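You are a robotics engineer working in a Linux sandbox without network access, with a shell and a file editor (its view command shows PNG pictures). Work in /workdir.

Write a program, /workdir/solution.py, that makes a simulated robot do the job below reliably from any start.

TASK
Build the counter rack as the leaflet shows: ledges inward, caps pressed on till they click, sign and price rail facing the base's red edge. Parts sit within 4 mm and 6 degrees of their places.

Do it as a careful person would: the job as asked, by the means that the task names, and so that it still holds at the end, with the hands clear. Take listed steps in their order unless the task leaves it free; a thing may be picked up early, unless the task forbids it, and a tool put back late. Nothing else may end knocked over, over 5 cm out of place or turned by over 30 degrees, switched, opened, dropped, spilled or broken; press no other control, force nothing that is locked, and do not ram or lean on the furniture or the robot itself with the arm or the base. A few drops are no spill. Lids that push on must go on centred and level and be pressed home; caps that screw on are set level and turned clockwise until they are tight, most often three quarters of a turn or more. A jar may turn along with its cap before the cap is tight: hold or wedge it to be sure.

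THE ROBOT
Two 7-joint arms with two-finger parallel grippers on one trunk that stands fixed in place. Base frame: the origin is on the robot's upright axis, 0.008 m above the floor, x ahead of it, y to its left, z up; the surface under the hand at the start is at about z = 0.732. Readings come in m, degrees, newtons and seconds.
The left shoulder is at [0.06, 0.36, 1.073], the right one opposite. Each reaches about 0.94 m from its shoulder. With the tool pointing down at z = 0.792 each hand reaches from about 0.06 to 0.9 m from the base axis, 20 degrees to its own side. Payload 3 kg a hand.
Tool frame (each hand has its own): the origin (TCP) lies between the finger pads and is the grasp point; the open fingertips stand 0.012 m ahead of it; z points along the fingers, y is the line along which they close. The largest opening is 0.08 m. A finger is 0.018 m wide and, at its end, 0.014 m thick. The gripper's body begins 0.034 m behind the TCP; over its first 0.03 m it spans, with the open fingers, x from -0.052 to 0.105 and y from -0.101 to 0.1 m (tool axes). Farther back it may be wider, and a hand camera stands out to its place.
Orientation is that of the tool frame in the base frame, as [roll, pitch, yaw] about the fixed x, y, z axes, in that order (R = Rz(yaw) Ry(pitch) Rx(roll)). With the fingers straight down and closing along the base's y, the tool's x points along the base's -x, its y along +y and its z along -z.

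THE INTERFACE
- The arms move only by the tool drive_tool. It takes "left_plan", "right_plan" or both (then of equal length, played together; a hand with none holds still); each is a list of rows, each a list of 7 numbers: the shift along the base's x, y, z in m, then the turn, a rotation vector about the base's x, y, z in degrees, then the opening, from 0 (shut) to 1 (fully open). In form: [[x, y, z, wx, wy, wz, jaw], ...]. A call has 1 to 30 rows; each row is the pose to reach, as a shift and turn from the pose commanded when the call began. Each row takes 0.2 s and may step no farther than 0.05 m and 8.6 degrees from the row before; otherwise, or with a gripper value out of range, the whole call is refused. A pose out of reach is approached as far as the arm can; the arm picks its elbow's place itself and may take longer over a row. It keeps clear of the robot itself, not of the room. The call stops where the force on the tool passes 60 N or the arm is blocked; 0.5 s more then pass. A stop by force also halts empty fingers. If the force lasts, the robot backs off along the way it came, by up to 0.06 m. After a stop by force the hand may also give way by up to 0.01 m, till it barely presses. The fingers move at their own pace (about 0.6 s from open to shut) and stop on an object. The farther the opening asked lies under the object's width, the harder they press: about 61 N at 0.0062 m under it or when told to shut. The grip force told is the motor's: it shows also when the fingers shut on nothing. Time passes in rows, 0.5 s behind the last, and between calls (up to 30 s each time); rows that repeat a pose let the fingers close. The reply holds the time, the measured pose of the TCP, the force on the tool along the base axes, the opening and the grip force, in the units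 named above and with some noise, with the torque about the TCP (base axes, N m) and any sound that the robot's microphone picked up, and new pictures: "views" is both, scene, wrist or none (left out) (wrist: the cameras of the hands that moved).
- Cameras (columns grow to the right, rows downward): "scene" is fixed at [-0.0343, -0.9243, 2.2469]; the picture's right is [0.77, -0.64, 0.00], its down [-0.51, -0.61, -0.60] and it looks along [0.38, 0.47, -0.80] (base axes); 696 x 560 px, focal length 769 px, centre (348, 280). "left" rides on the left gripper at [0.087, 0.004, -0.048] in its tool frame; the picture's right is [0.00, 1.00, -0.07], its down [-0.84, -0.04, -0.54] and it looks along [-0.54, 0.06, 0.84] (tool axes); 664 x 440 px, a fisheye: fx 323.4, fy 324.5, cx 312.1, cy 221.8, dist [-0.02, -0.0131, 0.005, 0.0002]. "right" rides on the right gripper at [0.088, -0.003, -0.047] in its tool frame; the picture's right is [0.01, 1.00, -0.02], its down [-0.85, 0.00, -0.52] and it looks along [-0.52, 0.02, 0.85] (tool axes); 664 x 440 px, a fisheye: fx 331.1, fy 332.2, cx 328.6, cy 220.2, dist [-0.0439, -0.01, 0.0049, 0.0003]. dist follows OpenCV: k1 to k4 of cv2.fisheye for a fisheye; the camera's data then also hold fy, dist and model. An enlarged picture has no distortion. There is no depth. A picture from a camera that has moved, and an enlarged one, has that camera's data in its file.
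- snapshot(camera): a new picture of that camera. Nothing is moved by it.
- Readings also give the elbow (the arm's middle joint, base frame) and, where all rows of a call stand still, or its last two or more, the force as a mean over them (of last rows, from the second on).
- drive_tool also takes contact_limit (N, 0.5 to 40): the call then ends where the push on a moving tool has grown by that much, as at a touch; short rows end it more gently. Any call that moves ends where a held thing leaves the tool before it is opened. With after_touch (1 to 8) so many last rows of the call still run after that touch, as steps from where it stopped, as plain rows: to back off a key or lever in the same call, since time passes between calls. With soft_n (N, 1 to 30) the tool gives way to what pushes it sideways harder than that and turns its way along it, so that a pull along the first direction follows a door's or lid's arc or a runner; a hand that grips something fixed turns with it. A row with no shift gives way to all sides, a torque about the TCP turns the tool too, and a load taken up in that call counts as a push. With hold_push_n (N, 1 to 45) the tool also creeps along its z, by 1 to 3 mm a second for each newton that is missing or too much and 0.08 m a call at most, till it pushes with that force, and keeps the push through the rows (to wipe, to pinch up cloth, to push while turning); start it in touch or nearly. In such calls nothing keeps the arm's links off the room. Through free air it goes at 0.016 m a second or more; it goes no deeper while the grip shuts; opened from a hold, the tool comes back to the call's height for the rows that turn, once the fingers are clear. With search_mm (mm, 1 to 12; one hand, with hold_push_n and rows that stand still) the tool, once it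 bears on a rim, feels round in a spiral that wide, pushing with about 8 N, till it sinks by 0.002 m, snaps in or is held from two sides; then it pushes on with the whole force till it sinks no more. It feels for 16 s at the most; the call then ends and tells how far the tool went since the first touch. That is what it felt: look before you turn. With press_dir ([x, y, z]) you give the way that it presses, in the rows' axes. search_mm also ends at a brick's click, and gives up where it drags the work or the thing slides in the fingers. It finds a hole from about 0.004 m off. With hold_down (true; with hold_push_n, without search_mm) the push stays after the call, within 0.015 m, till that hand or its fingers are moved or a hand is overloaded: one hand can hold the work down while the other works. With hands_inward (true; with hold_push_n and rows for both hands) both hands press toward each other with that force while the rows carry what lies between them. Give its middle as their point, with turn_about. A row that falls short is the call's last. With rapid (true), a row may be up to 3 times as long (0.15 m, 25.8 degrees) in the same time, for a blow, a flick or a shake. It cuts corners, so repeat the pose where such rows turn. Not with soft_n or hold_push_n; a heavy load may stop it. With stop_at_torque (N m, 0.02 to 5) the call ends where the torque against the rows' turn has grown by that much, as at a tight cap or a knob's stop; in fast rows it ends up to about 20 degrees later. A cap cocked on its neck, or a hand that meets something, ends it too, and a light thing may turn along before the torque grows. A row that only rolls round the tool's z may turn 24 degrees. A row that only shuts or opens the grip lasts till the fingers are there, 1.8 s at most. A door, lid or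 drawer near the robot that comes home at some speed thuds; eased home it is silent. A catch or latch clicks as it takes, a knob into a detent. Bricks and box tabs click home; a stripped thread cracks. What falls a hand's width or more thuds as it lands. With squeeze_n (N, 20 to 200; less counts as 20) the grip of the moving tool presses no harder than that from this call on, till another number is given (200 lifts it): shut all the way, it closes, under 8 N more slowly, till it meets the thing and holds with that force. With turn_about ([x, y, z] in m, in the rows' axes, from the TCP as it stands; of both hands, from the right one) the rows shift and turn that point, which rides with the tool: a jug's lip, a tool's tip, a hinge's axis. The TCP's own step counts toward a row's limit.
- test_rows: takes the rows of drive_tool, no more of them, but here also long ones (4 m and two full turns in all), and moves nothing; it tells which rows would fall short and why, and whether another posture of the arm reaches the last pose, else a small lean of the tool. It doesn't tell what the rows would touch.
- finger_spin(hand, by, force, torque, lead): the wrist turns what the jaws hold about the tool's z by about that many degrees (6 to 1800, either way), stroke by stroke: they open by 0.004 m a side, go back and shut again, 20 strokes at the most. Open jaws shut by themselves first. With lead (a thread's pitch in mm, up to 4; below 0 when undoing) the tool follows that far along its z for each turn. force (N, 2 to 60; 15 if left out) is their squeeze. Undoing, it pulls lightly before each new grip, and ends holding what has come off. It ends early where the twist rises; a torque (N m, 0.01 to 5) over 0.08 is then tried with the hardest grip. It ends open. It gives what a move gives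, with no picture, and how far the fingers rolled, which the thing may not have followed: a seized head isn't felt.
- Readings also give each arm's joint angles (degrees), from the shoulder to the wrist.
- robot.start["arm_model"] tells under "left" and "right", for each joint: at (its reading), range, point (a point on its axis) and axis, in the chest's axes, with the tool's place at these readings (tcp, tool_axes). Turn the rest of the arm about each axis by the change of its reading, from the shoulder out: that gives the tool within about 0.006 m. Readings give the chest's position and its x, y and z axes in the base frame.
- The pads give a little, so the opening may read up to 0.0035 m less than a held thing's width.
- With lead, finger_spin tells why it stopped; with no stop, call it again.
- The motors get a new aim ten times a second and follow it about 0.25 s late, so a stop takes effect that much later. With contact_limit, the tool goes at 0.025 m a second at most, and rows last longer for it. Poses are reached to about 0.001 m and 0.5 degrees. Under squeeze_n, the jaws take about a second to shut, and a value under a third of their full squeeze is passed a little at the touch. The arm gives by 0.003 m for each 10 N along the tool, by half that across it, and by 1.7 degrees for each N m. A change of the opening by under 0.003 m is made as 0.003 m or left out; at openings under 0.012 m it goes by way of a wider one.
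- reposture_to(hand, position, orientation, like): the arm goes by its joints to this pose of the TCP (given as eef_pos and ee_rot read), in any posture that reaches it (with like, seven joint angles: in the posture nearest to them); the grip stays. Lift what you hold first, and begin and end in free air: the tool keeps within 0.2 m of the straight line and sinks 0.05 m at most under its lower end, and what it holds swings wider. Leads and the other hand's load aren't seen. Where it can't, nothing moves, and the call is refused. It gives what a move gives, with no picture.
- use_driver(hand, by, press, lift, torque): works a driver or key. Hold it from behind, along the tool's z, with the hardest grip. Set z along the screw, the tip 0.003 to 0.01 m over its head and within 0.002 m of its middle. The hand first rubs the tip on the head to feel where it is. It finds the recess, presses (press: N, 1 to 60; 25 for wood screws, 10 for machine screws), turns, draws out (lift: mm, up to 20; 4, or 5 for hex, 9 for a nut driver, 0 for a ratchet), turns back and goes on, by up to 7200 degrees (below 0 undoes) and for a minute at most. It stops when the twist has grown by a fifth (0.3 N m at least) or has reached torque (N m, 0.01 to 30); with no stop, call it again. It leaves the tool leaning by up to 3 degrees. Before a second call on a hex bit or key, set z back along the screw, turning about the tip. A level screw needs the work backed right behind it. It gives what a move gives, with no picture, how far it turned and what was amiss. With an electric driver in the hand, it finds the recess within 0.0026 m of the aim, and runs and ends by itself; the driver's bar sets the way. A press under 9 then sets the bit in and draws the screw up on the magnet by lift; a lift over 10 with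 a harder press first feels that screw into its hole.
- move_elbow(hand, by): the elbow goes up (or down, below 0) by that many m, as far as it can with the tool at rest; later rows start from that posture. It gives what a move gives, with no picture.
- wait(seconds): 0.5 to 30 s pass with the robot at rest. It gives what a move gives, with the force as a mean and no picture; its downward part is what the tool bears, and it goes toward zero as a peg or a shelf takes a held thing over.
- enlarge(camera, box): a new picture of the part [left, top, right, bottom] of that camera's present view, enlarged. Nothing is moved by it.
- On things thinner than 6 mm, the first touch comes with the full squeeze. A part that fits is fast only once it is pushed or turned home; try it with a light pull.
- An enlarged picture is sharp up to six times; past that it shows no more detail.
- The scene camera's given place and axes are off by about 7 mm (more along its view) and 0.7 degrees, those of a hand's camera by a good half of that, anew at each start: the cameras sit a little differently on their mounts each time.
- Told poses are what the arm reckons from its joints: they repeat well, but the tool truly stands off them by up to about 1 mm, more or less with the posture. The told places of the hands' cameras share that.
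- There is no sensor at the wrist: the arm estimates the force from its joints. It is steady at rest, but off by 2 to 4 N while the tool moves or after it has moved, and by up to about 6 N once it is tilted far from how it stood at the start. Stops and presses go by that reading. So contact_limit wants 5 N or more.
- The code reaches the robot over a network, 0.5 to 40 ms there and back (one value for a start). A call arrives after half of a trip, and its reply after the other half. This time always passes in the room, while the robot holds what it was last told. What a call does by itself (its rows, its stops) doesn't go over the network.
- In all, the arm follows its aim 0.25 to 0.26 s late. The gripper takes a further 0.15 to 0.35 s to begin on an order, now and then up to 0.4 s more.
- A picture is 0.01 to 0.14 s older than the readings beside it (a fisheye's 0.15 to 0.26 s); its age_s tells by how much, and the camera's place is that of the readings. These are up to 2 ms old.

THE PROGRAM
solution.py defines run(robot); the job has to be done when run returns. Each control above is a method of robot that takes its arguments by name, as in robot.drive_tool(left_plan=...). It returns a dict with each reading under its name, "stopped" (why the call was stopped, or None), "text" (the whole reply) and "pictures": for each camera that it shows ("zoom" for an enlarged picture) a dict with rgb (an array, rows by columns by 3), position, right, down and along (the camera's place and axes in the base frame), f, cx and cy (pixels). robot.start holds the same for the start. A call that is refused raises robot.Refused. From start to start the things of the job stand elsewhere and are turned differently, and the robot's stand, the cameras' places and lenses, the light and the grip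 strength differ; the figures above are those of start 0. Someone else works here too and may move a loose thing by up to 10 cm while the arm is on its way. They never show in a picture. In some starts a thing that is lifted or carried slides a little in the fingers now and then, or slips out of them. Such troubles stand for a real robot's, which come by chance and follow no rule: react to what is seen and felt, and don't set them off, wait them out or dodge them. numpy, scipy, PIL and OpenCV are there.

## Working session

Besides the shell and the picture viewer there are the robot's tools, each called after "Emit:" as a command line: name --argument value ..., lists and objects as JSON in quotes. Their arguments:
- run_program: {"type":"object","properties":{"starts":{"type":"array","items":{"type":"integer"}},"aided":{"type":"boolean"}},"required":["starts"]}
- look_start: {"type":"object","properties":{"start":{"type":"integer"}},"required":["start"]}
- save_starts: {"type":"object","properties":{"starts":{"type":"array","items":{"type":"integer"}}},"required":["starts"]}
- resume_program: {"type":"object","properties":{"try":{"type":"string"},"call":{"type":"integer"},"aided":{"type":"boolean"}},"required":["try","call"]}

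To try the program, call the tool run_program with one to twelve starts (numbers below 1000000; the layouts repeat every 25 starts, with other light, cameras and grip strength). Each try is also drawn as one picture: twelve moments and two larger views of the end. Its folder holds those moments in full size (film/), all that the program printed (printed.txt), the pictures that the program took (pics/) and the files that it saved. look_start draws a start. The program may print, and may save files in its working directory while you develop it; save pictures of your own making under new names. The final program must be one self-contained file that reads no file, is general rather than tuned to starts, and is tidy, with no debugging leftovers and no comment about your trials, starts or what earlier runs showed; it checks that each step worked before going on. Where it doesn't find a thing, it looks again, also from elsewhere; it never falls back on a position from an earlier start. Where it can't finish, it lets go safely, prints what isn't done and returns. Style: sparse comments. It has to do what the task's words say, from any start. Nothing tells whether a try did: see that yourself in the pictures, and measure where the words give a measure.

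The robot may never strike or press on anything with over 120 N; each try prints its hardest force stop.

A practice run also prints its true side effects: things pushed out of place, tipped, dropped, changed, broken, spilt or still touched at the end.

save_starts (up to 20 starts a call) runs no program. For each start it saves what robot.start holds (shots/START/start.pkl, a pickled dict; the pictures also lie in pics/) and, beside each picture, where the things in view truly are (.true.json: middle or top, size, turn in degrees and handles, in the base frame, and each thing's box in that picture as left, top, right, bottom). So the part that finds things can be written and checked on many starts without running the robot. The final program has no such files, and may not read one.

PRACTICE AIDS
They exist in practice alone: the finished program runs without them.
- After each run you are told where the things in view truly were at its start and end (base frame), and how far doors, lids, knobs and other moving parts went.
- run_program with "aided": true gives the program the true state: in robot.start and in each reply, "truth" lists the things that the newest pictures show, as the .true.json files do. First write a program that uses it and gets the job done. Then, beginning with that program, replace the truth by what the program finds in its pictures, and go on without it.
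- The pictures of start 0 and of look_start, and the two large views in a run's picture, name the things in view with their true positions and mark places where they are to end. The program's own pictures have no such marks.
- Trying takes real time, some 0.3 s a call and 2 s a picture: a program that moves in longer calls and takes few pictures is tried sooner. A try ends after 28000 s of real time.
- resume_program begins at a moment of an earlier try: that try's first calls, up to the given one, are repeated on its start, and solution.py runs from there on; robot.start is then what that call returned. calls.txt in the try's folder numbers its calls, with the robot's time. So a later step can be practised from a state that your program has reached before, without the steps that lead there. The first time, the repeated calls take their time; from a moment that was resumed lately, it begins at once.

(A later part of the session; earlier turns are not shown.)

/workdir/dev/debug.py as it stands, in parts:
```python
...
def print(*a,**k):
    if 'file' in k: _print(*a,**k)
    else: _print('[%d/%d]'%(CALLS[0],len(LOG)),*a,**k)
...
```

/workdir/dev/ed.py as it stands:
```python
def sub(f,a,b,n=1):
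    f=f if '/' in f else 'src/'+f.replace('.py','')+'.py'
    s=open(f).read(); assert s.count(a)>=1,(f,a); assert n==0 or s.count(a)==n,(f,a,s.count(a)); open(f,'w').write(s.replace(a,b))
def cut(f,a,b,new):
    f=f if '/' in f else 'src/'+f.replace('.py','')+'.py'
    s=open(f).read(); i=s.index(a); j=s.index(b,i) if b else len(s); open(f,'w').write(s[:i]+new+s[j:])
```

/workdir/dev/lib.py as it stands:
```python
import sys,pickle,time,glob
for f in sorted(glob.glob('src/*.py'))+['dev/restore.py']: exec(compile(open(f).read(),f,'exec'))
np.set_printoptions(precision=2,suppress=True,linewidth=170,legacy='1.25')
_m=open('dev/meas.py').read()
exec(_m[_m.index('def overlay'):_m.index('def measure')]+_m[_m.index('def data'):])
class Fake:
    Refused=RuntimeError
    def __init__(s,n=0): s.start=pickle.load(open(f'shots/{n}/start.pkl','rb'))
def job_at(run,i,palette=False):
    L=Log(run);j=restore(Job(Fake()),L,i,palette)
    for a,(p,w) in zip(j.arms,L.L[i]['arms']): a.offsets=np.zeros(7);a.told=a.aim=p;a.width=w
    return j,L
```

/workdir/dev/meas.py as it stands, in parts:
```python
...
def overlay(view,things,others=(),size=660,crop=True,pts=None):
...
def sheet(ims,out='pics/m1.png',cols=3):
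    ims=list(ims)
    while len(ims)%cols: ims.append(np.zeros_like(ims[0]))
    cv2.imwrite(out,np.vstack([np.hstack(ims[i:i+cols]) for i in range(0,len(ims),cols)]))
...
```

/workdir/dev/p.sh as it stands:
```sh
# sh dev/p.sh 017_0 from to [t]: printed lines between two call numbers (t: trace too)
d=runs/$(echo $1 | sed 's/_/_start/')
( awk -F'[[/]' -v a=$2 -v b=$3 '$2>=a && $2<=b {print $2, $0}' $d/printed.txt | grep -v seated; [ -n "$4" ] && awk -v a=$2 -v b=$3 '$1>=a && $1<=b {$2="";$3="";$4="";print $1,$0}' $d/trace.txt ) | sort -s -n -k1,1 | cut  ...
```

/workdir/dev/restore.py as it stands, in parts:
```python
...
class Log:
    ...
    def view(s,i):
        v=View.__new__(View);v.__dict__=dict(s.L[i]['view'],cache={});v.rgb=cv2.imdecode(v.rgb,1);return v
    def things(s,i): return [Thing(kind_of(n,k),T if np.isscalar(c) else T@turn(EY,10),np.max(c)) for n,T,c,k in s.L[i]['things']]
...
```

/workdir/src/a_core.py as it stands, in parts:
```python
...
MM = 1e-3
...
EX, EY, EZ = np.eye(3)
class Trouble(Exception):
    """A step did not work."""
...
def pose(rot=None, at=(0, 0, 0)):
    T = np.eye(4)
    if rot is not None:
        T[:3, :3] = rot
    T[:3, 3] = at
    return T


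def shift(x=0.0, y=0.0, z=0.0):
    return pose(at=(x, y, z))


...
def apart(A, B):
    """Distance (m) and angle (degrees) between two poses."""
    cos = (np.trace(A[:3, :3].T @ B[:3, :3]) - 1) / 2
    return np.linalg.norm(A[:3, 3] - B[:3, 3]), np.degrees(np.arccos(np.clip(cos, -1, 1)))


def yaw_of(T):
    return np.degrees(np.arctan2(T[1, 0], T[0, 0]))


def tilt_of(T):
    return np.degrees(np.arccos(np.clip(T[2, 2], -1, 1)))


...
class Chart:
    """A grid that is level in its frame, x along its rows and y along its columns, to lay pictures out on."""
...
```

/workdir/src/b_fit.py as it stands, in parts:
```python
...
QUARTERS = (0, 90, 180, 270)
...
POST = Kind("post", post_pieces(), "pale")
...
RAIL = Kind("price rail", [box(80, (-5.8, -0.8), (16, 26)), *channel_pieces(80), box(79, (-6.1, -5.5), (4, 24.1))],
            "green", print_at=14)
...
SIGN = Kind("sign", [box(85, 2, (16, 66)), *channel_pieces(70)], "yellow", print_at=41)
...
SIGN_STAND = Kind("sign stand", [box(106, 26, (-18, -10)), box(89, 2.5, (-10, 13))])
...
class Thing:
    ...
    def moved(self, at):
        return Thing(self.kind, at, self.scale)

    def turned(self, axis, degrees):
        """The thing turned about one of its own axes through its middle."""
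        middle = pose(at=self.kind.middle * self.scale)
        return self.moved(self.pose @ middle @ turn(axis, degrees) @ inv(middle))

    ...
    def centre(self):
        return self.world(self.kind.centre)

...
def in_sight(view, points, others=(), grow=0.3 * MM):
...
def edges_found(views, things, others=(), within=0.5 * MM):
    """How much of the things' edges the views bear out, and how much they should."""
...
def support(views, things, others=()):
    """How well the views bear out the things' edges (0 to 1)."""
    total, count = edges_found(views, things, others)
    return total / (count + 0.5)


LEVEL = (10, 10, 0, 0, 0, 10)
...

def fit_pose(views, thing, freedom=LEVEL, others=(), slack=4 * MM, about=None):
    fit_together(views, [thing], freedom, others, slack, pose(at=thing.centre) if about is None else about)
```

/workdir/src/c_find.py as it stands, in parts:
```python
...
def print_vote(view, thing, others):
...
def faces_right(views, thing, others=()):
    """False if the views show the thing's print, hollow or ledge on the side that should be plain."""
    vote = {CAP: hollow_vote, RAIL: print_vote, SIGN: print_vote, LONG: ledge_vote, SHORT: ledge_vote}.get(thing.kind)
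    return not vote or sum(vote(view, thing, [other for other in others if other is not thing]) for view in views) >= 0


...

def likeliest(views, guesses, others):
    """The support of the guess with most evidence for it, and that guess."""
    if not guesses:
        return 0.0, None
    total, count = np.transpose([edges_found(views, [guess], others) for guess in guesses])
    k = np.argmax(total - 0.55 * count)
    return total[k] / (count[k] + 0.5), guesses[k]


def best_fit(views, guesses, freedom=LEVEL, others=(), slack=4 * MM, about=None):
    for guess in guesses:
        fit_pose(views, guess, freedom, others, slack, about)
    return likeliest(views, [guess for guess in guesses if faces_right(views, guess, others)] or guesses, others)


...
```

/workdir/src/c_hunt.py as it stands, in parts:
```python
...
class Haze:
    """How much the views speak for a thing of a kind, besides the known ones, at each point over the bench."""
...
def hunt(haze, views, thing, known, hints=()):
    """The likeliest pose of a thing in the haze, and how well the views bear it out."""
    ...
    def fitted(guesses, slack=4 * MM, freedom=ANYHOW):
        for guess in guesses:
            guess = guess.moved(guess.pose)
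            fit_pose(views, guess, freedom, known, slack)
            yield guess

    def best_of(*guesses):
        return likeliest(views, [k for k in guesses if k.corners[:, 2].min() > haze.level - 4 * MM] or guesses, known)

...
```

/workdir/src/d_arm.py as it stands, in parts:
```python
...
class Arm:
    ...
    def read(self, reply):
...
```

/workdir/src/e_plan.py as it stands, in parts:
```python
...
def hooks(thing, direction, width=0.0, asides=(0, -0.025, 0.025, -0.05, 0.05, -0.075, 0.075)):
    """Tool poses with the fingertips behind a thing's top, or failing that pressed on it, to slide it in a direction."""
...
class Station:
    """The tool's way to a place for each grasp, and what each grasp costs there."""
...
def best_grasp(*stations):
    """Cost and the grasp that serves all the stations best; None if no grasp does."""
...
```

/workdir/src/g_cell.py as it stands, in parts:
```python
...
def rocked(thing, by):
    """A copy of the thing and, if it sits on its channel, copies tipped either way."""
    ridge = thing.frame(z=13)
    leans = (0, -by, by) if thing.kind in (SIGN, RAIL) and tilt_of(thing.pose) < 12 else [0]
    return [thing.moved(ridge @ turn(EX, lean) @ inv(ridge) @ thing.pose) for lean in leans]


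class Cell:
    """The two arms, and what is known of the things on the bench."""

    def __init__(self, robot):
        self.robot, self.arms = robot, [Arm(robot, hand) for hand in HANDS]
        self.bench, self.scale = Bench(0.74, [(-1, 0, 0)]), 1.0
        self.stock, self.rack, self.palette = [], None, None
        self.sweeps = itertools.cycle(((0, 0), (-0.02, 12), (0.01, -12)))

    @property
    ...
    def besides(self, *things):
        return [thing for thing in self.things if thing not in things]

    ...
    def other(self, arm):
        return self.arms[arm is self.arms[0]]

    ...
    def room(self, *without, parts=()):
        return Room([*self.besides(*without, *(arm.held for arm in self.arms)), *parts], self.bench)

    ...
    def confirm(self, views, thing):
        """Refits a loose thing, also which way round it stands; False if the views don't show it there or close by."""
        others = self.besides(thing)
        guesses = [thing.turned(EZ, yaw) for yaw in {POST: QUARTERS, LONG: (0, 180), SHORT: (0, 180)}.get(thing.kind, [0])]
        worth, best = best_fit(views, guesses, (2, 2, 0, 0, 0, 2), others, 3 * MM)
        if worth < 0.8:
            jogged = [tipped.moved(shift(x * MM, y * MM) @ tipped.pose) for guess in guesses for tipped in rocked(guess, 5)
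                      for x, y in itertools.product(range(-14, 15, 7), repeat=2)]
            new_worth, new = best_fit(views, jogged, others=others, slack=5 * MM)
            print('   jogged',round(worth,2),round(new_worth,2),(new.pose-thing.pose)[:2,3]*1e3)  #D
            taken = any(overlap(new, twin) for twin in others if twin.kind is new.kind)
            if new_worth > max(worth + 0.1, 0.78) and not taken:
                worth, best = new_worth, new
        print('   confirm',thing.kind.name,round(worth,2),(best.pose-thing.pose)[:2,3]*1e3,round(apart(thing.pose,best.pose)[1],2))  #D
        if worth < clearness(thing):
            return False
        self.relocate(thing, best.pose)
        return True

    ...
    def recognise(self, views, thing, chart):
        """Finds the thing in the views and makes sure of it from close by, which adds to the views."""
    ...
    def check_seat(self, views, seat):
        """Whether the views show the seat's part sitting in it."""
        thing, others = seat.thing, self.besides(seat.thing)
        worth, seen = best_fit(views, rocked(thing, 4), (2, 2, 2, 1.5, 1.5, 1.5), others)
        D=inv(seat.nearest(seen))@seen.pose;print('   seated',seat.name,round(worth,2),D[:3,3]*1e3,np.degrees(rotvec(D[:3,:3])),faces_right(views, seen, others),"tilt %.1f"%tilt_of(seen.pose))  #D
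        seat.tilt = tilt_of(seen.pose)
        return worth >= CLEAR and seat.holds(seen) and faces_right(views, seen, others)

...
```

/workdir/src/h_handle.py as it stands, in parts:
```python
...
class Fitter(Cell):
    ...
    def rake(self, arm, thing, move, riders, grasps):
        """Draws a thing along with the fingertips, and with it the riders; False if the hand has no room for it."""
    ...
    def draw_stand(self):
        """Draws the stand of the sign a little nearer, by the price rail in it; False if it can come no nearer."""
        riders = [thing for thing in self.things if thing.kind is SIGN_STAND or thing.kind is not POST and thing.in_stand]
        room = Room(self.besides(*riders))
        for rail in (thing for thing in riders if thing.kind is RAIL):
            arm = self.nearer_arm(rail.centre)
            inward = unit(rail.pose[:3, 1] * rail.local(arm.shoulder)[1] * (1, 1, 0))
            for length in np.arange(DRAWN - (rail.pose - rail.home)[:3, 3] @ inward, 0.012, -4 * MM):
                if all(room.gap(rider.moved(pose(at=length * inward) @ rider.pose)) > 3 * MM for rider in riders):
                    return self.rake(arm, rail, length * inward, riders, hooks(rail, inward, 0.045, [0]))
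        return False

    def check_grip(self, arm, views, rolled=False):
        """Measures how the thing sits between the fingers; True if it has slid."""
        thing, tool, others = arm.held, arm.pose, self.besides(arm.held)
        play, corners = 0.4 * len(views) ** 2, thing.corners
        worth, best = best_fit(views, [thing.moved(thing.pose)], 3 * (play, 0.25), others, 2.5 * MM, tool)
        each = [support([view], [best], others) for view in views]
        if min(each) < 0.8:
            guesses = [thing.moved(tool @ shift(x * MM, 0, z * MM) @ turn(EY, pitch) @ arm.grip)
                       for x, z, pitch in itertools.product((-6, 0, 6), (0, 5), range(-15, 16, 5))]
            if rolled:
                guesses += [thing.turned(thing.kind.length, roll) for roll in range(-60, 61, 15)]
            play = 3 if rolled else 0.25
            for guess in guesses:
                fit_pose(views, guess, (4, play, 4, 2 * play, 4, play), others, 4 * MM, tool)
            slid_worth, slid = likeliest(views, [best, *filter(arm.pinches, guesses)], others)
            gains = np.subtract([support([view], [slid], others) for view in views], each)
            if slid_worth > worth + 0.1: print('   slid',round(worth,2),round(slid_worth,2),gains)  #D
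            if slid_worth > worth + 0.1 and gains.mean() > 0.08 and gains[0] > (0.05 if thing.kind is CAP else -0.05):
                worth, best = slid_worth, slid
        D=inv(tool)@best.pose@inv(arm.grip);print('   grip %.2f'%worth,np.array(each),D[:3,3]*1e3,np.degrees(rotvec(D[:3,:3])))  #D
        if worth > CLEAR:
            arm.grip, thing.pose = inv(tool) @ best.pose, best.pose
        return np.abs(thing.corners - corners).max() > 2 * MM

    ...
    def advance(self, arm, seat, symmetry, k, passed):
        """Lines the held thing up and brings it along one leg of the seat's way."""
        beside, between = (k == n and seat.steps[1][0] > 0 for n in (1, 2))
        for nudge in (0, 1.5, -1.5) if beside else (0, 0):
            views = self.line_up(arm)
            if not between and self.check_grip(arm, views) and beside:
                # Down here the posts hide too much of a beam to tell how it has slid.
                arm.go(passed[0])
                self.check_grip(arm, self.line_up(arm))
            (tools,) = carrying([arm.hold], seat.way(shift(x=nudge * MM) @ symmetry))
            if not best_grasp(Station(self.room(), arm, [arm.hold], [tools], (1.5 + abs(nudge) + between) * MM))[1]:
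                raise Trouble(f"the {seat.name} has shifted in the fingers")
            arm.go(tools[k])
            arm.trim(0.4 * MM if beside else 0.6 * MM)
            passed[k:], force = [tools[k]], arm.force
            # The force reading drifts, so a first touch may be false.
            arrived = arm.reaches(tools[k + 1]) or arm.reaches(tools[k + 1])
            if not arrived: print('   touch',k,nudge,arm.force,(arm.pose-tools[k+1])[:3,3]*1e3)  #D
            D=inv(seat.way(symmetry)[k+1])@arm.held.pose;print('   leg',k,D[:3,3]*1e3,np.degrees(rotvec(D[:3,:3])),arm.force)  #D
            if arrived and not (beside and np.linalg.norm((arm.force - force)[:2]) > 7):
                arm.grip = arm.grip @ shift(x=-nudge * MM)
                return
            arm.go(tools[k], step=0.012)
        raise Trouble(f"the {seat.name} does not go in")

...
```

```bash
cd /workdir && export OMP_NUM_THREADS=1 && grep -n "^QUARTERS" src/*.py; cat > /tmp/e.py <<'EOF'
exec(open('dev/ed.py').read())
sub('c_find','''def likeliest(views, guesses, others):
    """The support of the guess with most evidence for it, and that guess."""
''','''def likeliest(views, guesses, others, favour=0.0):
    """The support of the guess with most evidence for it, and that guess; the first one may be favoured by a share."""
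''')
sub('c_find','''    k = np.argmax(total - 0.55 * count)
''','''    evidence = total - 0.55 * count
    evidence[0] += favour * abs(evidence[0])
    k = np.argmax(evidence)
''')
sub('c_find','''slack=4 * MM, about=None):
    for guess in guesses:
        fit_pose(views, guess, freedom, others, slack, about)
    return likeliest(views, [guess for guess in guesses if faces_right(views, guess, others)] or guesses, others)
''','''slack=4 * MM, about=None, favour=0.0):
    for guess in guesses:
        fit_pose(views, guess, freedom, others, slack, about)
    return likeliest(views, [guess for guess in guesses if faces_right(views, guess, others)] or guesses, others, favour)
''')
sub('g_cell','''(2, 2, 0, 0, 0, 2), others, 3 * MM)
''','''(2, 2, 0, 0, 0, 2), others, 3 * MM, favour=0.15)
''')
sub('g_cell','''class Cell:
''','''def misturned(thing):
    """If the thing is a post, copies with the pockets on its other faces."""
    return [thing.turned(EZ, yaw) for yaw in QUARTERS[1:] if thing.kind is POST]


class Cell:
''')
sub('g_cell','''best_fit(views, rocked(thing, 4), (2''','''best_fit(views, rocked(thing, 4) + misturned(thing), (2''')
sub('h_handle','''best_fit(views, [thing.moved(thing.pose)], 3''','''best_fit(views, [thing.moved(thing.pose), *misturned(thing)], 3''')
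sub('h_handle','''            if not best_grasp(Station(self.room(), arm, [arm.hold], [tools], (1.5 + abs(nudge) + between) * MM))[1]:
                raise Trouble(f"the {seat.name} has shifted in the fingers")
''','''            target = Station(self.room(), arm, [arm.hold], [tools], (1.5 + abs(nudge) + between) * MM)
            if apart(arm.aim, tools[k])[1] > 45 or not best_grasp(target)[1]:
                raise Trouble(f"the {seat.name} does not lie in the fingers as planned")
''')
EOF
python3 /tmp/e.py; cat > dev/t.py <<'EOF'
exec(open('dev/lib.py').read())
j,L=job_at('056_338',35)
p=min((t for t in j.loose if t.kind is POST),key=lambda t:np.linalg.norm(t.centre[:2]-(.78,-.45)))
j.confirm([L.view(35)],p)
j,L=job_at('056_338',39);a=j.arms[1];j.check_grip(a,[L.view(39),L.view(40)])
j,L=job_at('056_338',43);print(j.check_seat([L.view(43),L.view(44)],j.rack.posts[2]))
EOF
python3 dev/t.py; awk 'length>125 && !/#D$/' src/*.py; sh dev/p.sh 056_338 640 912 | grep -v confirm | cut -c1-130 | tail -42
```

```text
src/b_fit.py:143:QUARTERS = (0, 90, 180, 270)
   confirm post 0.98 [-0.22 -0.42] 0.1
   grip 0.86 [0.9  0.82] [-2.18 -1.8   1.14] [-22.95  -0.41 -87.  ]
   seated post 3 0.97 [ 0.54 -0.39 -0.17] [-0.13 -0.13 89.91] True tilt 0.2
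False
[649/131]    jogged 0.0 0.78 [-9.19 10.75]
[649/131] Setback: a short beam is not where it was
[664/135]    hunt short beam 0.90 0.32 [0.68 0.08 0.8 ] 21 low 20.9
[679/138]    hunt short beam 0.89 0.51 [0.67 0.08 0.8 ] 21 low 20.2
[679/138]    jogged 0.77 0.8 [1.06 0.72]
[700/142]    rack 0.81 [-0.03  0.03] 0.04
[700/142]    costs [[99, 99]]
[700/142] take short beam right [0.67 0.08 0.8 ] 21 [45.57  0.   27.46] [ 0.  0. -1.]
[705/143]    jogged 0.0 0.79 [-14.82  16.75]
[705/143] Setback: a short beam stands otherwise than it seemed
[721/147]    rack 0.8 [-0.04  0.  ] 0.02
[721/147]    costs [[99, 99]]
[721/147] take short beam left [0.66 0.1  0.8 ] 21 [-36.1   -0.38  23.51] [-0.5   0.03 -0.87]
[731/148]    jogged 0.44 0.9 [ 13.96 -16.92]
[731/148] Setback: a short beam stands otherwise than it seemed
[755/152]    rack 0.8 [-0.    0.03] 0.02
[755/152]    costs [[99, 99]]
[755/152] take short beam left [0.67 0.08 0.8 ] 21 [34.65  1.93 26.16] [-0.17 -0.28 -0.95]
[769/153]    width 4.5 4.7
[772/154]    slid 0.3 0.92 [0.62]
[772/154]    grip 0.92 [0.3] [-1.77  0.16 -1.06] [3.27 8.64 1.02]
[772/154] set down short beam [0.67 0.53] 0
[782/155]    slid 0.69 0.97 [0.28]
[782/155]    grip 0.97 [0.69] [-3.09  0.11  4.44] [-1.63 -6.79  0.15]
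[788/156]    costs [[3.4, 6.2], [5.5, 1.9], [2.5, 2.5], [2.0, 3.1]]
[788/156] take short beam left [0.67 0.54 0.76] 0 [-29.81   0.    27.22] [-0.26  0.   -0.97]
[796/157]    width 3.4 4.7
[797/157] mount lower left beam left
[804/159]    track 0.33 0.26 [ 0.52 -1.88] 1.16 0.14
[804/159] Setback: the rack has moved
[814/161]   HEARD ['heard: thud']
[814/161] Setback: a short beam slipped out of the fingers
[828/165]    hunt short beam 0.73 -0.08 [0.7  0.01 0.76] 102 low 8.3
[840/168]    hunt short beam 0.93 0.32 [0.7  0.01 0.77] 0 low 11.2
[840/168]    jogged 0.8 0.85 [1.57 0.1 ]
[840/168]    jogged 0.74 0.78 [ 1.11 -0.93]
[863/172]    rack 0.32 [0.88 4.51] 2.37
[863/172] Setback: the rack is not where it was
[875/176]    hunt base 0.81 0.24 [0.67 0.   0.76] 0 low 0.0
[896/179]    hunt base 0.77 0.29 [0.67 0.   0.76] 0 low -0.0
[908/183]    rack 0.72 [0.17 0.13] 0.02
[908/183] Setback: the post 4 does not sit right
```

```bash
cd /workdir; sh dev/p.sh 056_332 905 1300 | grep -v "  rack \|costs" | cut -c1-125 | head -75; grep -n "def in_stand" -B1 -A6 src/b_fit.py; grep -n "^SIGN_STAND" src/b_fit.py
```

```text
[906/186]   HEARD ['heard: snap']
[906/186]    pressed True [ 0.  -2.5 16.9] 0.8111238273073029
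[912/188] rake price rail [-36.74  -4.26  -0.  ] [0.88 0.28 0.79] [ 0.34  0.04 -0.94] [0.93 0.11 0.34] 0.7
[922/189]    confirm price rail 0.97 [-0.33  0.36] 0.12
[931/190]    confirm price rail 0.97 [ 2.41 -0.08] 0.01
[931/190] take sign left [0.88 0.28 0.79] 0 [-13.52  -1.46  67.69] [ 0.    0.21 -0.98]
[935/191]    jogged 0.52 0.73 [ 15.49 -12.21]
[935/191]    confirm sign 0.52 [0.55 3.86] 2.38
[935/191] Setback: a sign is not where it was
[949/195]    hunt sign 0.83 0.44 [0.88 0.28 0.79] 159 low 13.2
[960/198]    hunt sign 0.66 0.36 [0.88 0.29 0.79] 160 low 12.7
[960/198]    confirm price rail 0.91 [-0.21  0.5 ] 0.01
[980/202] rake sign [ 0. 40.  0.] [0.89 0.29 0.83] [ 0.32 -0.56 -0.77] [ 0.38 -0.66  0.64] 2.2
[990/203]    jogged 0.39 0.46 [ 7.21 14.18]
[990/203]    confirm sign 0.39 [ 0.76 -0.45] 2.23
[990/203] Setback: a sign is not where it was
[1003/207]    hunt sign 0.79 0.48 [0.89 0.28 0.79] 161 low 16.0
[1014/210]    hunt sign 0.70 0.35 [0.88 0.29 0.79] 161 low 12.2
[1014/210]    confirm price rail 0.9 [-0.05  0.27] 0.02
[1037/214] rake sign [ 0. 40.  0.] [0.89 0.22 0.83] [ 0.32 -0.56 -0.77] [-0.38  0.66 -0.64] 2.2
[1046/215]    jogged 0.67 0.79 [  2.87 -23.9 ]
[1046/215]    confirm sign 0.79 [  2.87 -23.9 ] 0.13
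[1046/215] Setback: a sign stands otherwise than it seemed
[1067/219] rake sign [ 0. 70.  0.] [0.89 0.19 0.83] [ 0.38 -0.66 -0.64] [ 0.32 -0.56  0.77] 2.6
[1075/220]    jogged 0.4 0.53 [ 7.78 12.75]
[1075/220]    confirm sign 0.4 [-1.28 -0.32] 1.6
[1075/220] Setback: a sign is not where it was
[1087/224]    hunt sign 0.82 0.35 [0.89 0.28 0.78] 172 low 1.2
[1099/227]    hunt sign 0.67 0.34 [0.89 0.28 0.78] 171 low 0.8
[1099/227]    confirm price rail 0.9 [-0.   -0.24] 0.03
[1119/231] Setback: no hand can take a sign
[1136/235]    hunt sign 0.88 0.35 [0.89 0.28 0.78] 171 low 1.5
[1146/238]    hunt sign 0.69 0.34 [0.89 0.28 0.78] 171 low 2.0
[1146/238]    confirm price rail 0.92 [0.07 0.05] 0.07
[1169/242] Setback: no hand can take a sign
[1187/246]    hunt sign 0.79 0.40 [0.89 0.26 0.8 ] 166 low 17.5
[1198/249]    hunt sign 0.95 0.41 [0.88 0.28 0.79] 0 low 17.1
[1198/249]    confirm price rail 0.94 [-0.15  0.02] 0.03
[1218/253] take sign left [0.88 0.28 0.79] 0 [-13.52  -1.46  67.69] [ 0.    0.21 -0.98]
[1226/254]    confirm sign 0.93 [ 0.31 -0.07] 0.01
[1229/254]    width 2.9 3.9
[1230/254] mount sign left
[1240/256]    track 0.81 0.76 [-0.45 -0.24] 0.0 0.06
[1240/256]    grip 0.81 [0.89 0.72] [ 0.17 -0.01 -0.09] [ 0.24  0.1  -0.04]
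[1245/256]    leg 0 [ 1.24  0.54 -0.33] [ 0.14 -0.3  -0.23] [-0.6  0.7 -0.6]
[1248/258]    track 0.81 0.77 [0.08 0.06] 0.04 0.05
[1248/258]    grip 0.83 [0.84 0.8 ] [ 0.11  0.06 -0.23] [-0.15 -0.14  0.02]
[1250/258]    leg 1 [ 0.64  0.43 -0.22] [-0.    0.06 -0.28] [ 1.  -0.2  0.5]
[1255/260] take price rail left [0.83 0.27 0.77] 0 [ 0.   -3.68 29.2 ] [ 0.    0.07 -1.  ]
[1260/261]    confirm price rail 0.83 [ 0.87 -0.28] 0.49
[1264/261] Setback: the fingers missed a price rail
[1282/265]    hunt price rail 0.97 0.45 [0.84 0.27 0.77] 0 low 16.2
[1292/268]    hunt price rail 0.92 0.57 [0.84 0.27 0.77] 0 low 17.4
195-    @property
196:    def in_stand(self):
197-        offset = np.abs(self.pose - self.home)[:3, 3]
198-        return self.kind in (POST, RAIL, SIGN) and tilt_of(self.pose) < 8 and np.all(offset < (0.06, 0.06, 6 * MM))
199-
200-    @property
201-    def centre(self):
202-        return self.world(self.kind.centre)
159:SIGN_STAND = Kind("sign stand", [box(106, 26, (-18, -10)), box(89, 2.5, (-10, 13))])
```

```bash
cd /workdir && export OMP_NUM_THREADS=1 && sed -n '/^def overlay/,/^def measure/p' dev/meas.py | head -22; sed -n '/^def hunt/,$p' src/c_hunt.py; grep -n "^def aliases" -A16 src/c_hunt.py; cat > dev/t.py <<'EOF'
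exec(open('dev/lib.py').read())
L=Log('056_332')
for i in (24,188,189,190,199,250,255,266,270):
    print(i,[(t.kind.name,(t.pose[:3,3]*1e3).round(1),round(yaw_of(t.pose),1),round(tilt_of(t.pose),1)) for t in L.things(i) if t.kind in (SIGN,RAIL)])
def pic(i,k=None):
    v=L.view(i);T=L.things(i if k is None else k);im=overlay(v,[t for t in T if t.kind in(SIGN,RAIL)],T)
    return cv2.resize(im,(660,440))
sheet([pic(188),pic(189),pic(190),pic(253)],cols=2)
EOF
python3 dev/t.py
```

```text
def overlay(view,things,others=(),size=660,crop=True,pts=None):
    ms=[Marks(view,t,[*things,*others],spacing=3) for t in things]
    uv=np.concatenate([m.uv for m in ms]) if pts is None else view.project(pts)
    if crop and len(uv):
        lo,hi=uv.min(0)-12,uv.max(0)+12
    else: lo,hi=np.zeros(2),view.size
    k=size/max(hi-lo)
    im=cv2.warpAffine(view.rgb[...,::-1],np.array([[k,0,-lo[0]*k],[0,k,-lo[1]*k]]),(size,size),flags=cv2.INTER_CUBIC)
    for m in ms:
        for p,o,s in zip((m.uv-lo)*k,m.step,m.step):
            cv2.circle(im,tuple(np.round(p*8).astype(int)),6,(0,255,0) if o else (255,255,0) if s else (255,0,255),-1,cv2.LINE_AA,3)
    return im
def sheet(ims,out='pics/m1.png',cols=3):
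    ims=list(ims)
    while len(ims)%cols: ims.append(np.zeros_like(ims[0]))
    cv2.imwrite(out,np.vstack([np.hstack(ims[i:i+cols]) for i in range(0,len(ims),cols)]))
def measure(views,build,dims,poses,free,stages=(4,2,1,.6,.4,.4),dspread=2,fixed=(),tint=None):
def hunt(haze, views, thing, known, hints=()):
    """The likeliest pose of a thing in the haze, and how well the views bear it out."""
    kind = thing.kind
    guesses = haze.guesses(kind, thing.scale, 8)
    hints = [hint for hint in map(thing.moved, hints) if haze.depth(hint) > haze.depth(guesses[0]) - 0.5]
    views = best_views(views, guesses[0], known)

    def fitted(guesses, slack=4 * MM, freedom=ANYHOW):
        for guess in guesses:
            guess = guess.moved(guess.pose)
            fit_pose(views, guess, freedom, known, slack)
            yield guess

    def best_of(*guesses):
        return likeliest(views, [k for k in guesses if k.corners[:, 2].min() > haze.level - 4 * MM] or guesses, known)

    _, best = best_of(*fitted(guesses + hints, 6 * MM), *fitted(hints, 1.5 * MM))
    for _ in range(2):
        rolled = [best.turned(kind.length, roll) for roll in (-40, -20, 20, 40)]
        slid = [best.moved(best.pose @ pose(at=by * MM * kind.length)) for by in (-14, -7, 7, 14)]
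        jogged = [best.moved(pose(at=by * MM * axis) @ best.pose) for by in (-6, 6) for axis in np.eye(3)]
        flat = at_rest(best, haze.level)
        _, best = best_of(best, *fitted(lookalikes(best) + rolled + slid + jogged + flat), *fitted(flat, freedom=LEVEL))
    guesses = [best, *fitted(lookalikes(best))]
    worth, best = best_of(*[guess for guess in guesses if faces_right(views, guess, known)] or guesses)
    print('   hunt',kind.name,'%.2f %.2f'%(worth,haze.depth(best)),best.centre,round(tilt_of(best.pose)),'low %.1f'%(1e3*(best.corners[:,2].min()-haze.level)))  #D
    best.pose = raised(best.pose, max(haze.level - best.corners[:, 2].min(), 0))
    return worth + 0.6 * min(haze.depth(best) + 0.2, 0), best
24 [('price rail', array([868.3, 277. , 761.8]), -83.4, 0.0), ('sign', array([916. , 282.9, 761.8]), -83.4, 0.0)]
188 [('price rail', array([868.3, 277. , 761.8]), -83.4, 0.0), ('sign', array([916. , 282.9, 761.8]), -83.4, 0.0)]
189 [('price rail', array([831.3, 273.1, 761.8]), -83.5, 0.0), ('sign', array([879.2, 278.6, 761.8]), -83.4, 0.0)]
190 [('price rail', array([833.7, 273. , 761.8]), -83.5, 0.0), ('sign', array([879.2, 278.6, 761.8]), -83.4, 0.0)]
199 [('price rail', array([833.5, 273.5, 761.8]), -83.5, 0.0), ('sign', array([873.3, 284.3, 820. ]), -82.5, 160.3)]
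250 [('price rail', array([833.3, 273.6, 761.8]), -83.5, 0.0), ('sign', array([882.6, 279.1, 761.5]), -83.5, 0.1)]
255 [('price rail', array([833.3, 273.6, 761.8]), -83.5, 0.0), ('sign', array([723.6, -16.6, 945.4]), -82.5, 3.7)]
266 [('sign', array([725.3, -15.5, 900.5]), -82.2, 3.5)]
270 [('price rail', array([844.3, 274.6, 761.9]), -83.7, 0.5), ('sign', array([725.3, -15.5, 900.5]), -82.2, 3.5)]
```

View /workdir/pics/m1.png

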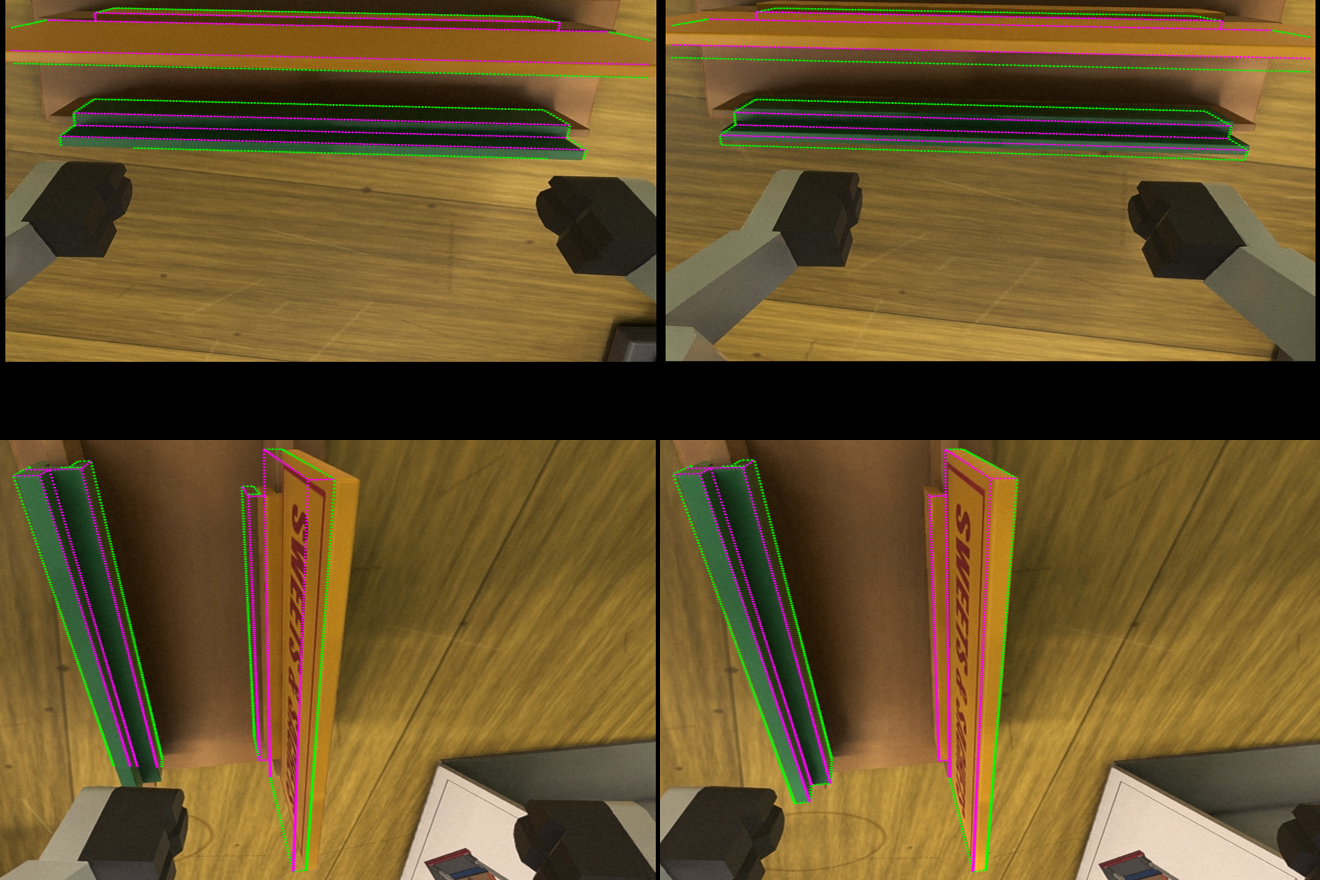

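```bash
cd /workdir && export OMP_NUM_THREADS=1 && cat > /tmp/e.py <<'EOF'
exec(open('dev/ed.py').read())
sub('g_cell','''        if worth < 0.8:
            jogged''','''        if worth < (0.8 if views[1:] else 0.87):
            jogged''')
sub('g_cell','''itertools.product(range(-14, 15, 7), repeat=2)]''','''itertools.product(np.linspace(-14, 14, 5), np.linspace(-14, 14, 9))]''')
sub('c_hunt','''    _, best = best_of(*fitted(guesses + hints, 6 * MM), *fitted(hints, 1.5 * MM))
''','''    nudged = [hint.moved(hint.pose @ shift(y=by * MM)) for hint in hints for by in range(-12, 13, 3)]
    _, best = best_of(*fitted(guesses + hints, 6 * MM), *fitted(nudged, 1.5 * MM))
''')
sub('h_handle','''                    return self.rake(arm, rail, length * inward, riders, hooks(rail, inward, 0.045, [0]))
        return False
''','''                    goal = rail.centre + length * inward
                    if not self.rake(arm, rail, length * inward, riders, hooks(rail, inward, 0.045, [0])):
                        break
                    shortfall = pose(at=inward * ((rail.centre - goal) @ inward))
                    for rider in riders:
                        rider.pose = rider.pose if rider is rail else shortfall @ rider.pose
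                    return True
        return False
''')
EOF
python3 /tmp/e.py; cat > dev/t.py <<'EOF'
exec(open('dev/lib.py').read())
j,L=job_at('056_332',190,True);s=next(t for t in j.stock if t.kind is SIGN);P=s.pose
t=time.time();j.confirm([L.view(190)],s);print(time.time()-t)
s.pose=P;s.lost=True;known=j.things;V=[L.view(i) for i in range(191,195)];spot=np.append(s.centre[:2],j.bench.level+.07)
t=time.time();w,seen=hunt(Haze(j.palette,Chart(spot-.3,spot+.3,3*MM),V,SIGN,known),V,s,known,[P,s.home]);print(time.time()-t,seen.pose[:3,3]*1e3)
j,L=job_at('056_332',260);s=next(t for t in j.stock if t.kind is RAIL);j.confirm([L.view(260)],s)
EOF
python3 dev/t.py; grep -n "jogged = .tipped" -A1 src/g_cell.py
```

```text
   jogged 0.54 0.74 [ 15.52 -12.28]
   confirm sign 0.54 [0.85 1.96] 2.42
4.296423673629761
   hunt sign 0.81 0.48 [0.89 0.27 0.79] 161 low 13.7
4.008182764053345 [880.91 270.98 822.91]
   jogged 0.83 0.96 [9.97 1.29]
   confirm price rail 0.96 [9.97 1.29] 0.2
205:            jogged = [tipped.moved(shift(x * MM, y * MM) @ tipped.pose) for guess in guesses for tipped in rocked(guess, 5)
206-                      for x, y in itertools.product(np.linspace(-14, 14, 5), np.linspace(-14, 14, 9))]
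```

```bash
cd /workdir && export OMP_NUM_THREADS=1 && cat > dev/t.py <<'EOF'
exec(open('dev/lib.py').read())
j,L=job_at('056_332',190,True);s=next(t for t in j.stock if t.kind is SIGN);P=s.pose;o=j.besides(s)
true=next(t for t in L.things(252) if t.kind is SIGN);bad=next(t for t in L.things(199) if t.kind is SIGN)
o2=[t.moved(shift(.0034)@t.pose) if t.kind is SIGN_STAND else t for t in o]
for i in [*range(190,198),253]:
    v=L.view(i);g=true.moved(true.pose);fit_pose([v],g,(2,2,0,0,0,2),o,2*MM)
    print(i,[np.array(edges_found([v],[t],k)).round(1) for t,k in((true,o),(g,o),(true,o2),(bad,o))],(g.pose-true.pose)[:2,3]*1e3,round(print_vote(v,true,o),2),round(print_vote(v,bad,o),2))
v=L.view(190)
for x,y in ((3.5,0),(0,3.5),(3.5,3.5)):
    g=s.moved(shift(x*MM,y*MM)@P);fit_pose([v],g,LEVEL,o,5*MM);print((g.pose-true.pose)[:2,3]*1e3,support([v],[g],o))
EOF
python3 dev/t.py; sed -n '/^class Marks/,/^def edges_found/p' src/b_fit.py
```

```text
190 [array([14.3, 15. ]), array([14.8, 15. ]), array([22. , 23.5]), array([26.2, 38.3])] [ 0.38 -0.37] 0.0 0.0
191 [array([6.2, 6.6]), array([6.2, 6.6]), array([ 9.9, 10.4]), array([12.3, 13.9])] [-0.28 -0.  ] 0.27 0.0
192 [array([6.2, 6.7]), array([6.2, 6.7]), array([11.3, 11.8]), array([12.7, 19. ])] [-0.13  0.81] 0.51 0.0
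193 [array([6.6, 6.7]), array([7.6, 7.7]), array([10.8, 11.4]), array([16.2, 18.5])] [-0.07 -0.45] 0.45 0.0
194 [array([4.4, 6.7]), array([5.3, 6.7]), array([ 9.1, 11.4]), array([ 7.9, 15.5])] [0.12 1.35] 0.7 0.41
195 [array([12.8, 15.5]), array([14.5, 15.5]), array([20.4, 23.3]), array([17.1, 34. ])] [ 0.31 -0.06] 0.74 0.44
196 [array([15.6, 16.2]), array([15.9, 16.2]), array([25.6, 27.3]), array([29. , 40.6])] [-0.03 -0.15] 0.47 0.0
197 [array([14.1, 15.6]), array([15.4, 15.6]), array([22.7, 24.3]), array([26.8, 38.6])] [0.16 0.25] 0.26 0.0
253 [array([13.9, 14.9]), array([14.4, 14.9]), array([21.5, 23.4]), array([23.4, 37.8])] [ 0.32 -0.06] 0.0 0.0
[ 0.22 -0.31] 0.9543529923734675
[-2.1   3.01] 0.5781214096419172
[ 0.22 -0.31] 0.9557390126319916
class Marks:
    """Points on those edges of a thing that a view should show."""

    def __init__(self, view, thing, others=(), spacing=7, narrowest=0):
        self.view, kind = view, thing.kind
        eye = thing.local(view.eye)
        a, b = kind.corners[kind.ends.T]
        facing = np.einsum("nkj,nj->nk", kind.sides, unit(eye - (a + b) / 2))
        reach = np.maximum(np.minimum(*(np.linalg.norm(k - eye, axis=1) for k in (a, b))), 0.05)
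        pixels = np.linalg.norm(np.cross(b - a, unit(eye - (a + b) / 2)), axis=1) / reach * view.f[0]
        crease = (kind.widths * facing).min(1) / reach * view.f[0] > narrowest
        count = np.where(crease | (facing.prod(1) < 0), np.round(pixels / spacing), 0).astype(int)
        edge = np.repeat(np.arange(len(a)), count)
        part = (np.arange(len(edge)) - np.repeat(np.cumsum(count) - count, count) + 0.5) / count[edge]
        local = a[edge] + (b - a)[edge] * part[:, None]
        points = thing.world(local)
        keep = in_sight(view, points, [other for other in others if other is not thing])
        keep[keep] = ~thing.hides(view.eye, points[keep], -0.05 * MM)
        self.edge, self.local, points = edge[keep], local[keep], points[keep]
        self.uv = view.project(points)
        self.along = unit(view.project(thing.world(self.local + unit(b - a)[self.edge] * 1e-4)) - self.uv)
        self.across = self.along[:, ::-1] * (1, -1)
        self.depth = np.linalg.norm(points - view.eye, axis=1)
        self.step = ((facing.min(1) < 0) & ~kind.rooted)[self.edge]

    def search(self, reach):
        """Finds up to three likely places of each edge in the picture, with their worth."""
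        steps = np.arange(-2 * reach - 2, 2 * reach + 3) / 2
        line = self.uv[:, None] + self.across[:, None] * steps[:, None]
        colours = sum(sample(toned(self.view), line + k * self.along[:, None]) / 400 for k in (-2.1, -0.7, 0.7, 2.1))
        slope = np.linalg.norm(colours[:, 2:] - colours[:, :-2], axis=2)
        before, here, after = slope[:, :-2], slope[:, 1:-1], slope[:, 2:]
        worth = np.where((here > before) & (here >= after), np.maximum(here - 1.5, 0) / (here + 8), 0)
        worth[~self.step] *= 0.5
        fine = (after - before) / np.maximum(2 * (2 * here - before - after), 1e-6)
        offsets = (np.arange(here.shape[1]) + np.clip(fine, -1, 1)) / 2 - reach
        best = np.argsort(-worth * (1 - 0.3 * np.abs(offsets) / reach), axis=1)[:, :3]
        self.worth, self.offsets = (np.take_along_axis(k, best, axis=1) for k in (worth, offsets))
        return self

    def shifts(self, points):
        return ((self.view.project(points) - self.uv) * self.across).sum(1)


def toned(view):
    """The picture with even grain in darks and lights, in hundredths."""
    if "toned" not in view.cache:
        view.cache["toned"] = np.uint16(cv2.GaussianBlur(2200 * np.sqrt(view.rgb.astype(np.float32) + 10), (0, 0), 0.7))
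    return view.cache["toned"]


def settle(marks, shifts, x, spread, widths):
    """Robust Gauss-Newton steps toward the found edges; widths are in pixels, from coarse to fine."""
    worth, offsets = (np.concatenate([getattr(m, k) for m in marks]) for k in ("worth", "offsets"))
    start, base = x.copy(), shifts(x)
    slopes = np.stack([(shifts(x + 1e-5 * d) - base) / 1e-5 for d in np.eye(len(x))], axis=1)
    for width in widths:
        miss = offsets - (base + slopes @ (x - start))[:, None]
        pull = worth ** 2 * np.exp(-0.5 * (miss / width[:, None]) ** 2)
        weight = pull / (pull.sum(1, keepdims=True) + 0.004) * worth / (2.5 * width[:, None]) ** 2
        stiffness = slopes.T @ (slopes * weight.sum(1, keepdims=True)) + np.diag(spread ** -2.0)
        x = x + np.linalg.solve(stiffness, slopes.T @ (weight * miss).sum(1) - x / spread ** 2)
    return x


def fit(views, things, arrange, spread, others=(), slack=4 * MM):
    """Tunes the numbers that `arrange` turns into the things' poses, until their edges match the views."""
    spread = np.array(spread, float)
    x = np.zeros(len(spread))
    scene = list(dict.fromkeys([*things, *others]))
    for stage in [slack * 0.5 ** k for k in range(6) if slack * 0.5 ** k > 1.2 * MM] + [0.8 * MM, 0.4 * MM]:
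        arrange(x)
        pairs = [(t, Marks(v, t, scene, narrowest=4 * (stage < MM))) for v in views for t in things]
        pairs = [(t, m) for t, m in pairs if len(m.uv)]
        if not pairs:
            break
        sizes = [np.maximum(stage * m.view.f[0] / m.depth, 1.6) for _, m in pairs]
        marks = [m.search(int(min(np.median(size) + 2, 60))) for (_, m), size in zip(pairs, sizes)]

        def shifts(x):
            arrange(x)
            return np.concatenate([m.shifts(t.world(m.local)) for t, m in pairs])

        x = settle(marks, shifts, x, spread, [np.concatenate(sizes) * k for k in np.geomspace(0.7, 0.25, 8)])
    arrange(x)


def edges_found(views, things, others=(), within=0.5 * MM):
```

```bash
cd /workdir && export OMP_NUM_THREADS=1 && cat > /tmp/e.py <<'EOF'
exec(open('dev/ed.py').read())
sub('b_fit','''        keep = in_sight(view, points, [other for other in others if other is not thing])
''','''        stand = SIGN_STAND if kind in (SIGN, RAIL) else None
        keep = in_sight(view, points, [other for other in others if other is not thing and other.kind is not stand])
''')
EOF
python3 /tmp/e.py; cat > dev/t.py <<'EOF'
exec(open('dev/lib.py').read())
j,L=job_at('056_332',190,True);s=next(t for t in j.stock if t.kind is SIGN);P=s.pose
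t=time.time();j.confirm([L.view(190)],s);print(time.time()-t)
s.pose=P;s.lost=True;known=j.things;V=[L.view(i) for i in range(191,195)];spot=np.append(s.centre[:2],j.bench.level+.07)
j.inspect=lambda *a:[L.view(i) for i in range(195,198)]
print(j.recognise(V,s,Chart(spot-.3,spot+.3,3*MM)),s.pose[:3,3]*1e3)
j,L=job_at('056_332',260);s=next(t for t in j.stock if t.kind is RAIL);j.confirm([L.view(260)],s)
EOF
python3 dev/t.py; sh dev/p.sh 056_336 915 1090 | grep -v "  rack \|costs\|leg\|track\|grip" | cut -c1-125;  sh dev/p.sh 056_333 1010 1090 | grep -v "  rack \|costs\|leg\|track\|grip" | cut -c1-125
```

```text
   jogged 0.59 0.79 [3.07 5.31]
   confirm sign 0.79 [3.07 5.31] 0.13
3.482599973678589
   hunt sign 0.76 0.01 [0.88 0.28 0.82] 175 low 34.4
   hunt sign 0.94 0.43 [0.88 0.28 0.79] 0 low 16.9
True [882.87 279.19 761.37]
   jogged 0.8 0.96 [9.97 1.29]
   confirm price rail 0.96 [9.97 1.29] 0.2
[919/188] rake price rail [-30.72 -10.08   0.  ] [0.9  0.23 0.8 ] [ 0.48  0.16 -0.87] [-0.82 -0.27 -0.5 ] 1.0
[928/189]    confirm price rail 0.9 [-0.54 -0.16] 0.2
[935/190]    confirm price rail 0.95 [2.21 0.42] 0.21
[935/190] take sign left [0.9  0.23 0.8 ] 0 [44.86  0.97 70.24] [-0.34 -0.14 -0.93]
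[940/191]    confirm sign 0.96 [2.82 0.86] 0.19
[943/191]    width 2.8 4.0
[944/191] set down sign [0.73 0.28] 0
[956/193]    confirm sign 0.95 [0.48 0.44] 0.12
[956/193] take sign left [0.73 0.28 0.78] 0 [-14.16   0.    63.65] [ 0.  0. -1.]
[963/194]    confirm sign 0.95 [ 0.51 -0.75] 0.01
[967/194]    width 3.1 4.0
[968/194] mount sign left
[993/200] take price rail left [0.85 0.21 0.78] 0 [ 3.5  -3.34 31.86] [-0.5   0.   -0.87]
[999/201]    jogged 0.34 0.91 [12.28  1.89]
[999/201]    confirm price rail 0.91 [12.28  1.89] 5.63
[999/201] Setback: a price rail stands otherwise than it seemed
[1018/205] rake price rail [-12.99  -4.92  -0.  ] [0.88 0.22 0.8 ] [ 0.47  0.18 -0.87] [0.81 0.31 0.5 ] 1.0
[1027/206]    jogged 0.75 0.92 [-0.84 -0.59]
[1027/206]    confirm price rail 0.92 [-0.84 -0.59] 5.0
[1027/206] Setback: a price rail stands otherwise than it seemed
[1049/210] rake price rail [-12.07  -4.54  -0.  ] [0.88 0.22 0.8 ] [ 0.47  0.18 -0.87] [-0.81 -0.31 -0.5 ] 1.0
[1057/211]    confirm price rail 0.94 [-0.45 -0.59] 0.2
[1065/212]    confirm price rail 0.82 [0.74 1.76] 0.28
[1065/212] take price rail left [0.85 0.21 0.78] 0 [-10.66  -3.34  31.86] [-0.5   0.   -0.87]
[1070/213]    confirm price rail 0.97 [ 1.28 -0.49] 0.01
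[1073/213]    width 3.7 5.1
[1074/213] mount price rail left
[1013/212] rake price rail [-41.93  -0.67   0.  ] [0.88 0.23 0.79] [ 0.34  0.01 -0.94] [0.94 0.02 0.34] 0.7
[1022/213]    confirm price rail 0.92 [-0.36 -1.11] 0.09
[1030/214]    confirm price rail 0.98 [2.5  0.18] 0.28
[1030/214] take sign left [0.87 0.23 0.78] 0 [ 0.    1.46 66.08] [ 0.   -0.21 -0.98]
[1037/215]    jogged 0.46 0.83 [ 8.54 -0.49]
[1037/215]    confirm sign 0.83 [ 8.54 -0.49] 5.01
[1037/215] Setback: a sign stands otherwise than it seemed
[1058/219] take sign left [0.87 0.23 0.78] 5 [-25.12   0.97  66.06] [-0.17 -0.14 -0.98]
[1067/220]    jogged 0.67 0.94 [-5.5  -0.71]
[1067/220]    confirm sign 0.94 [-5.5  -0.71] 5.0
[1070/220]    width 3.2 3.8
[1071/220] mount sign left
```

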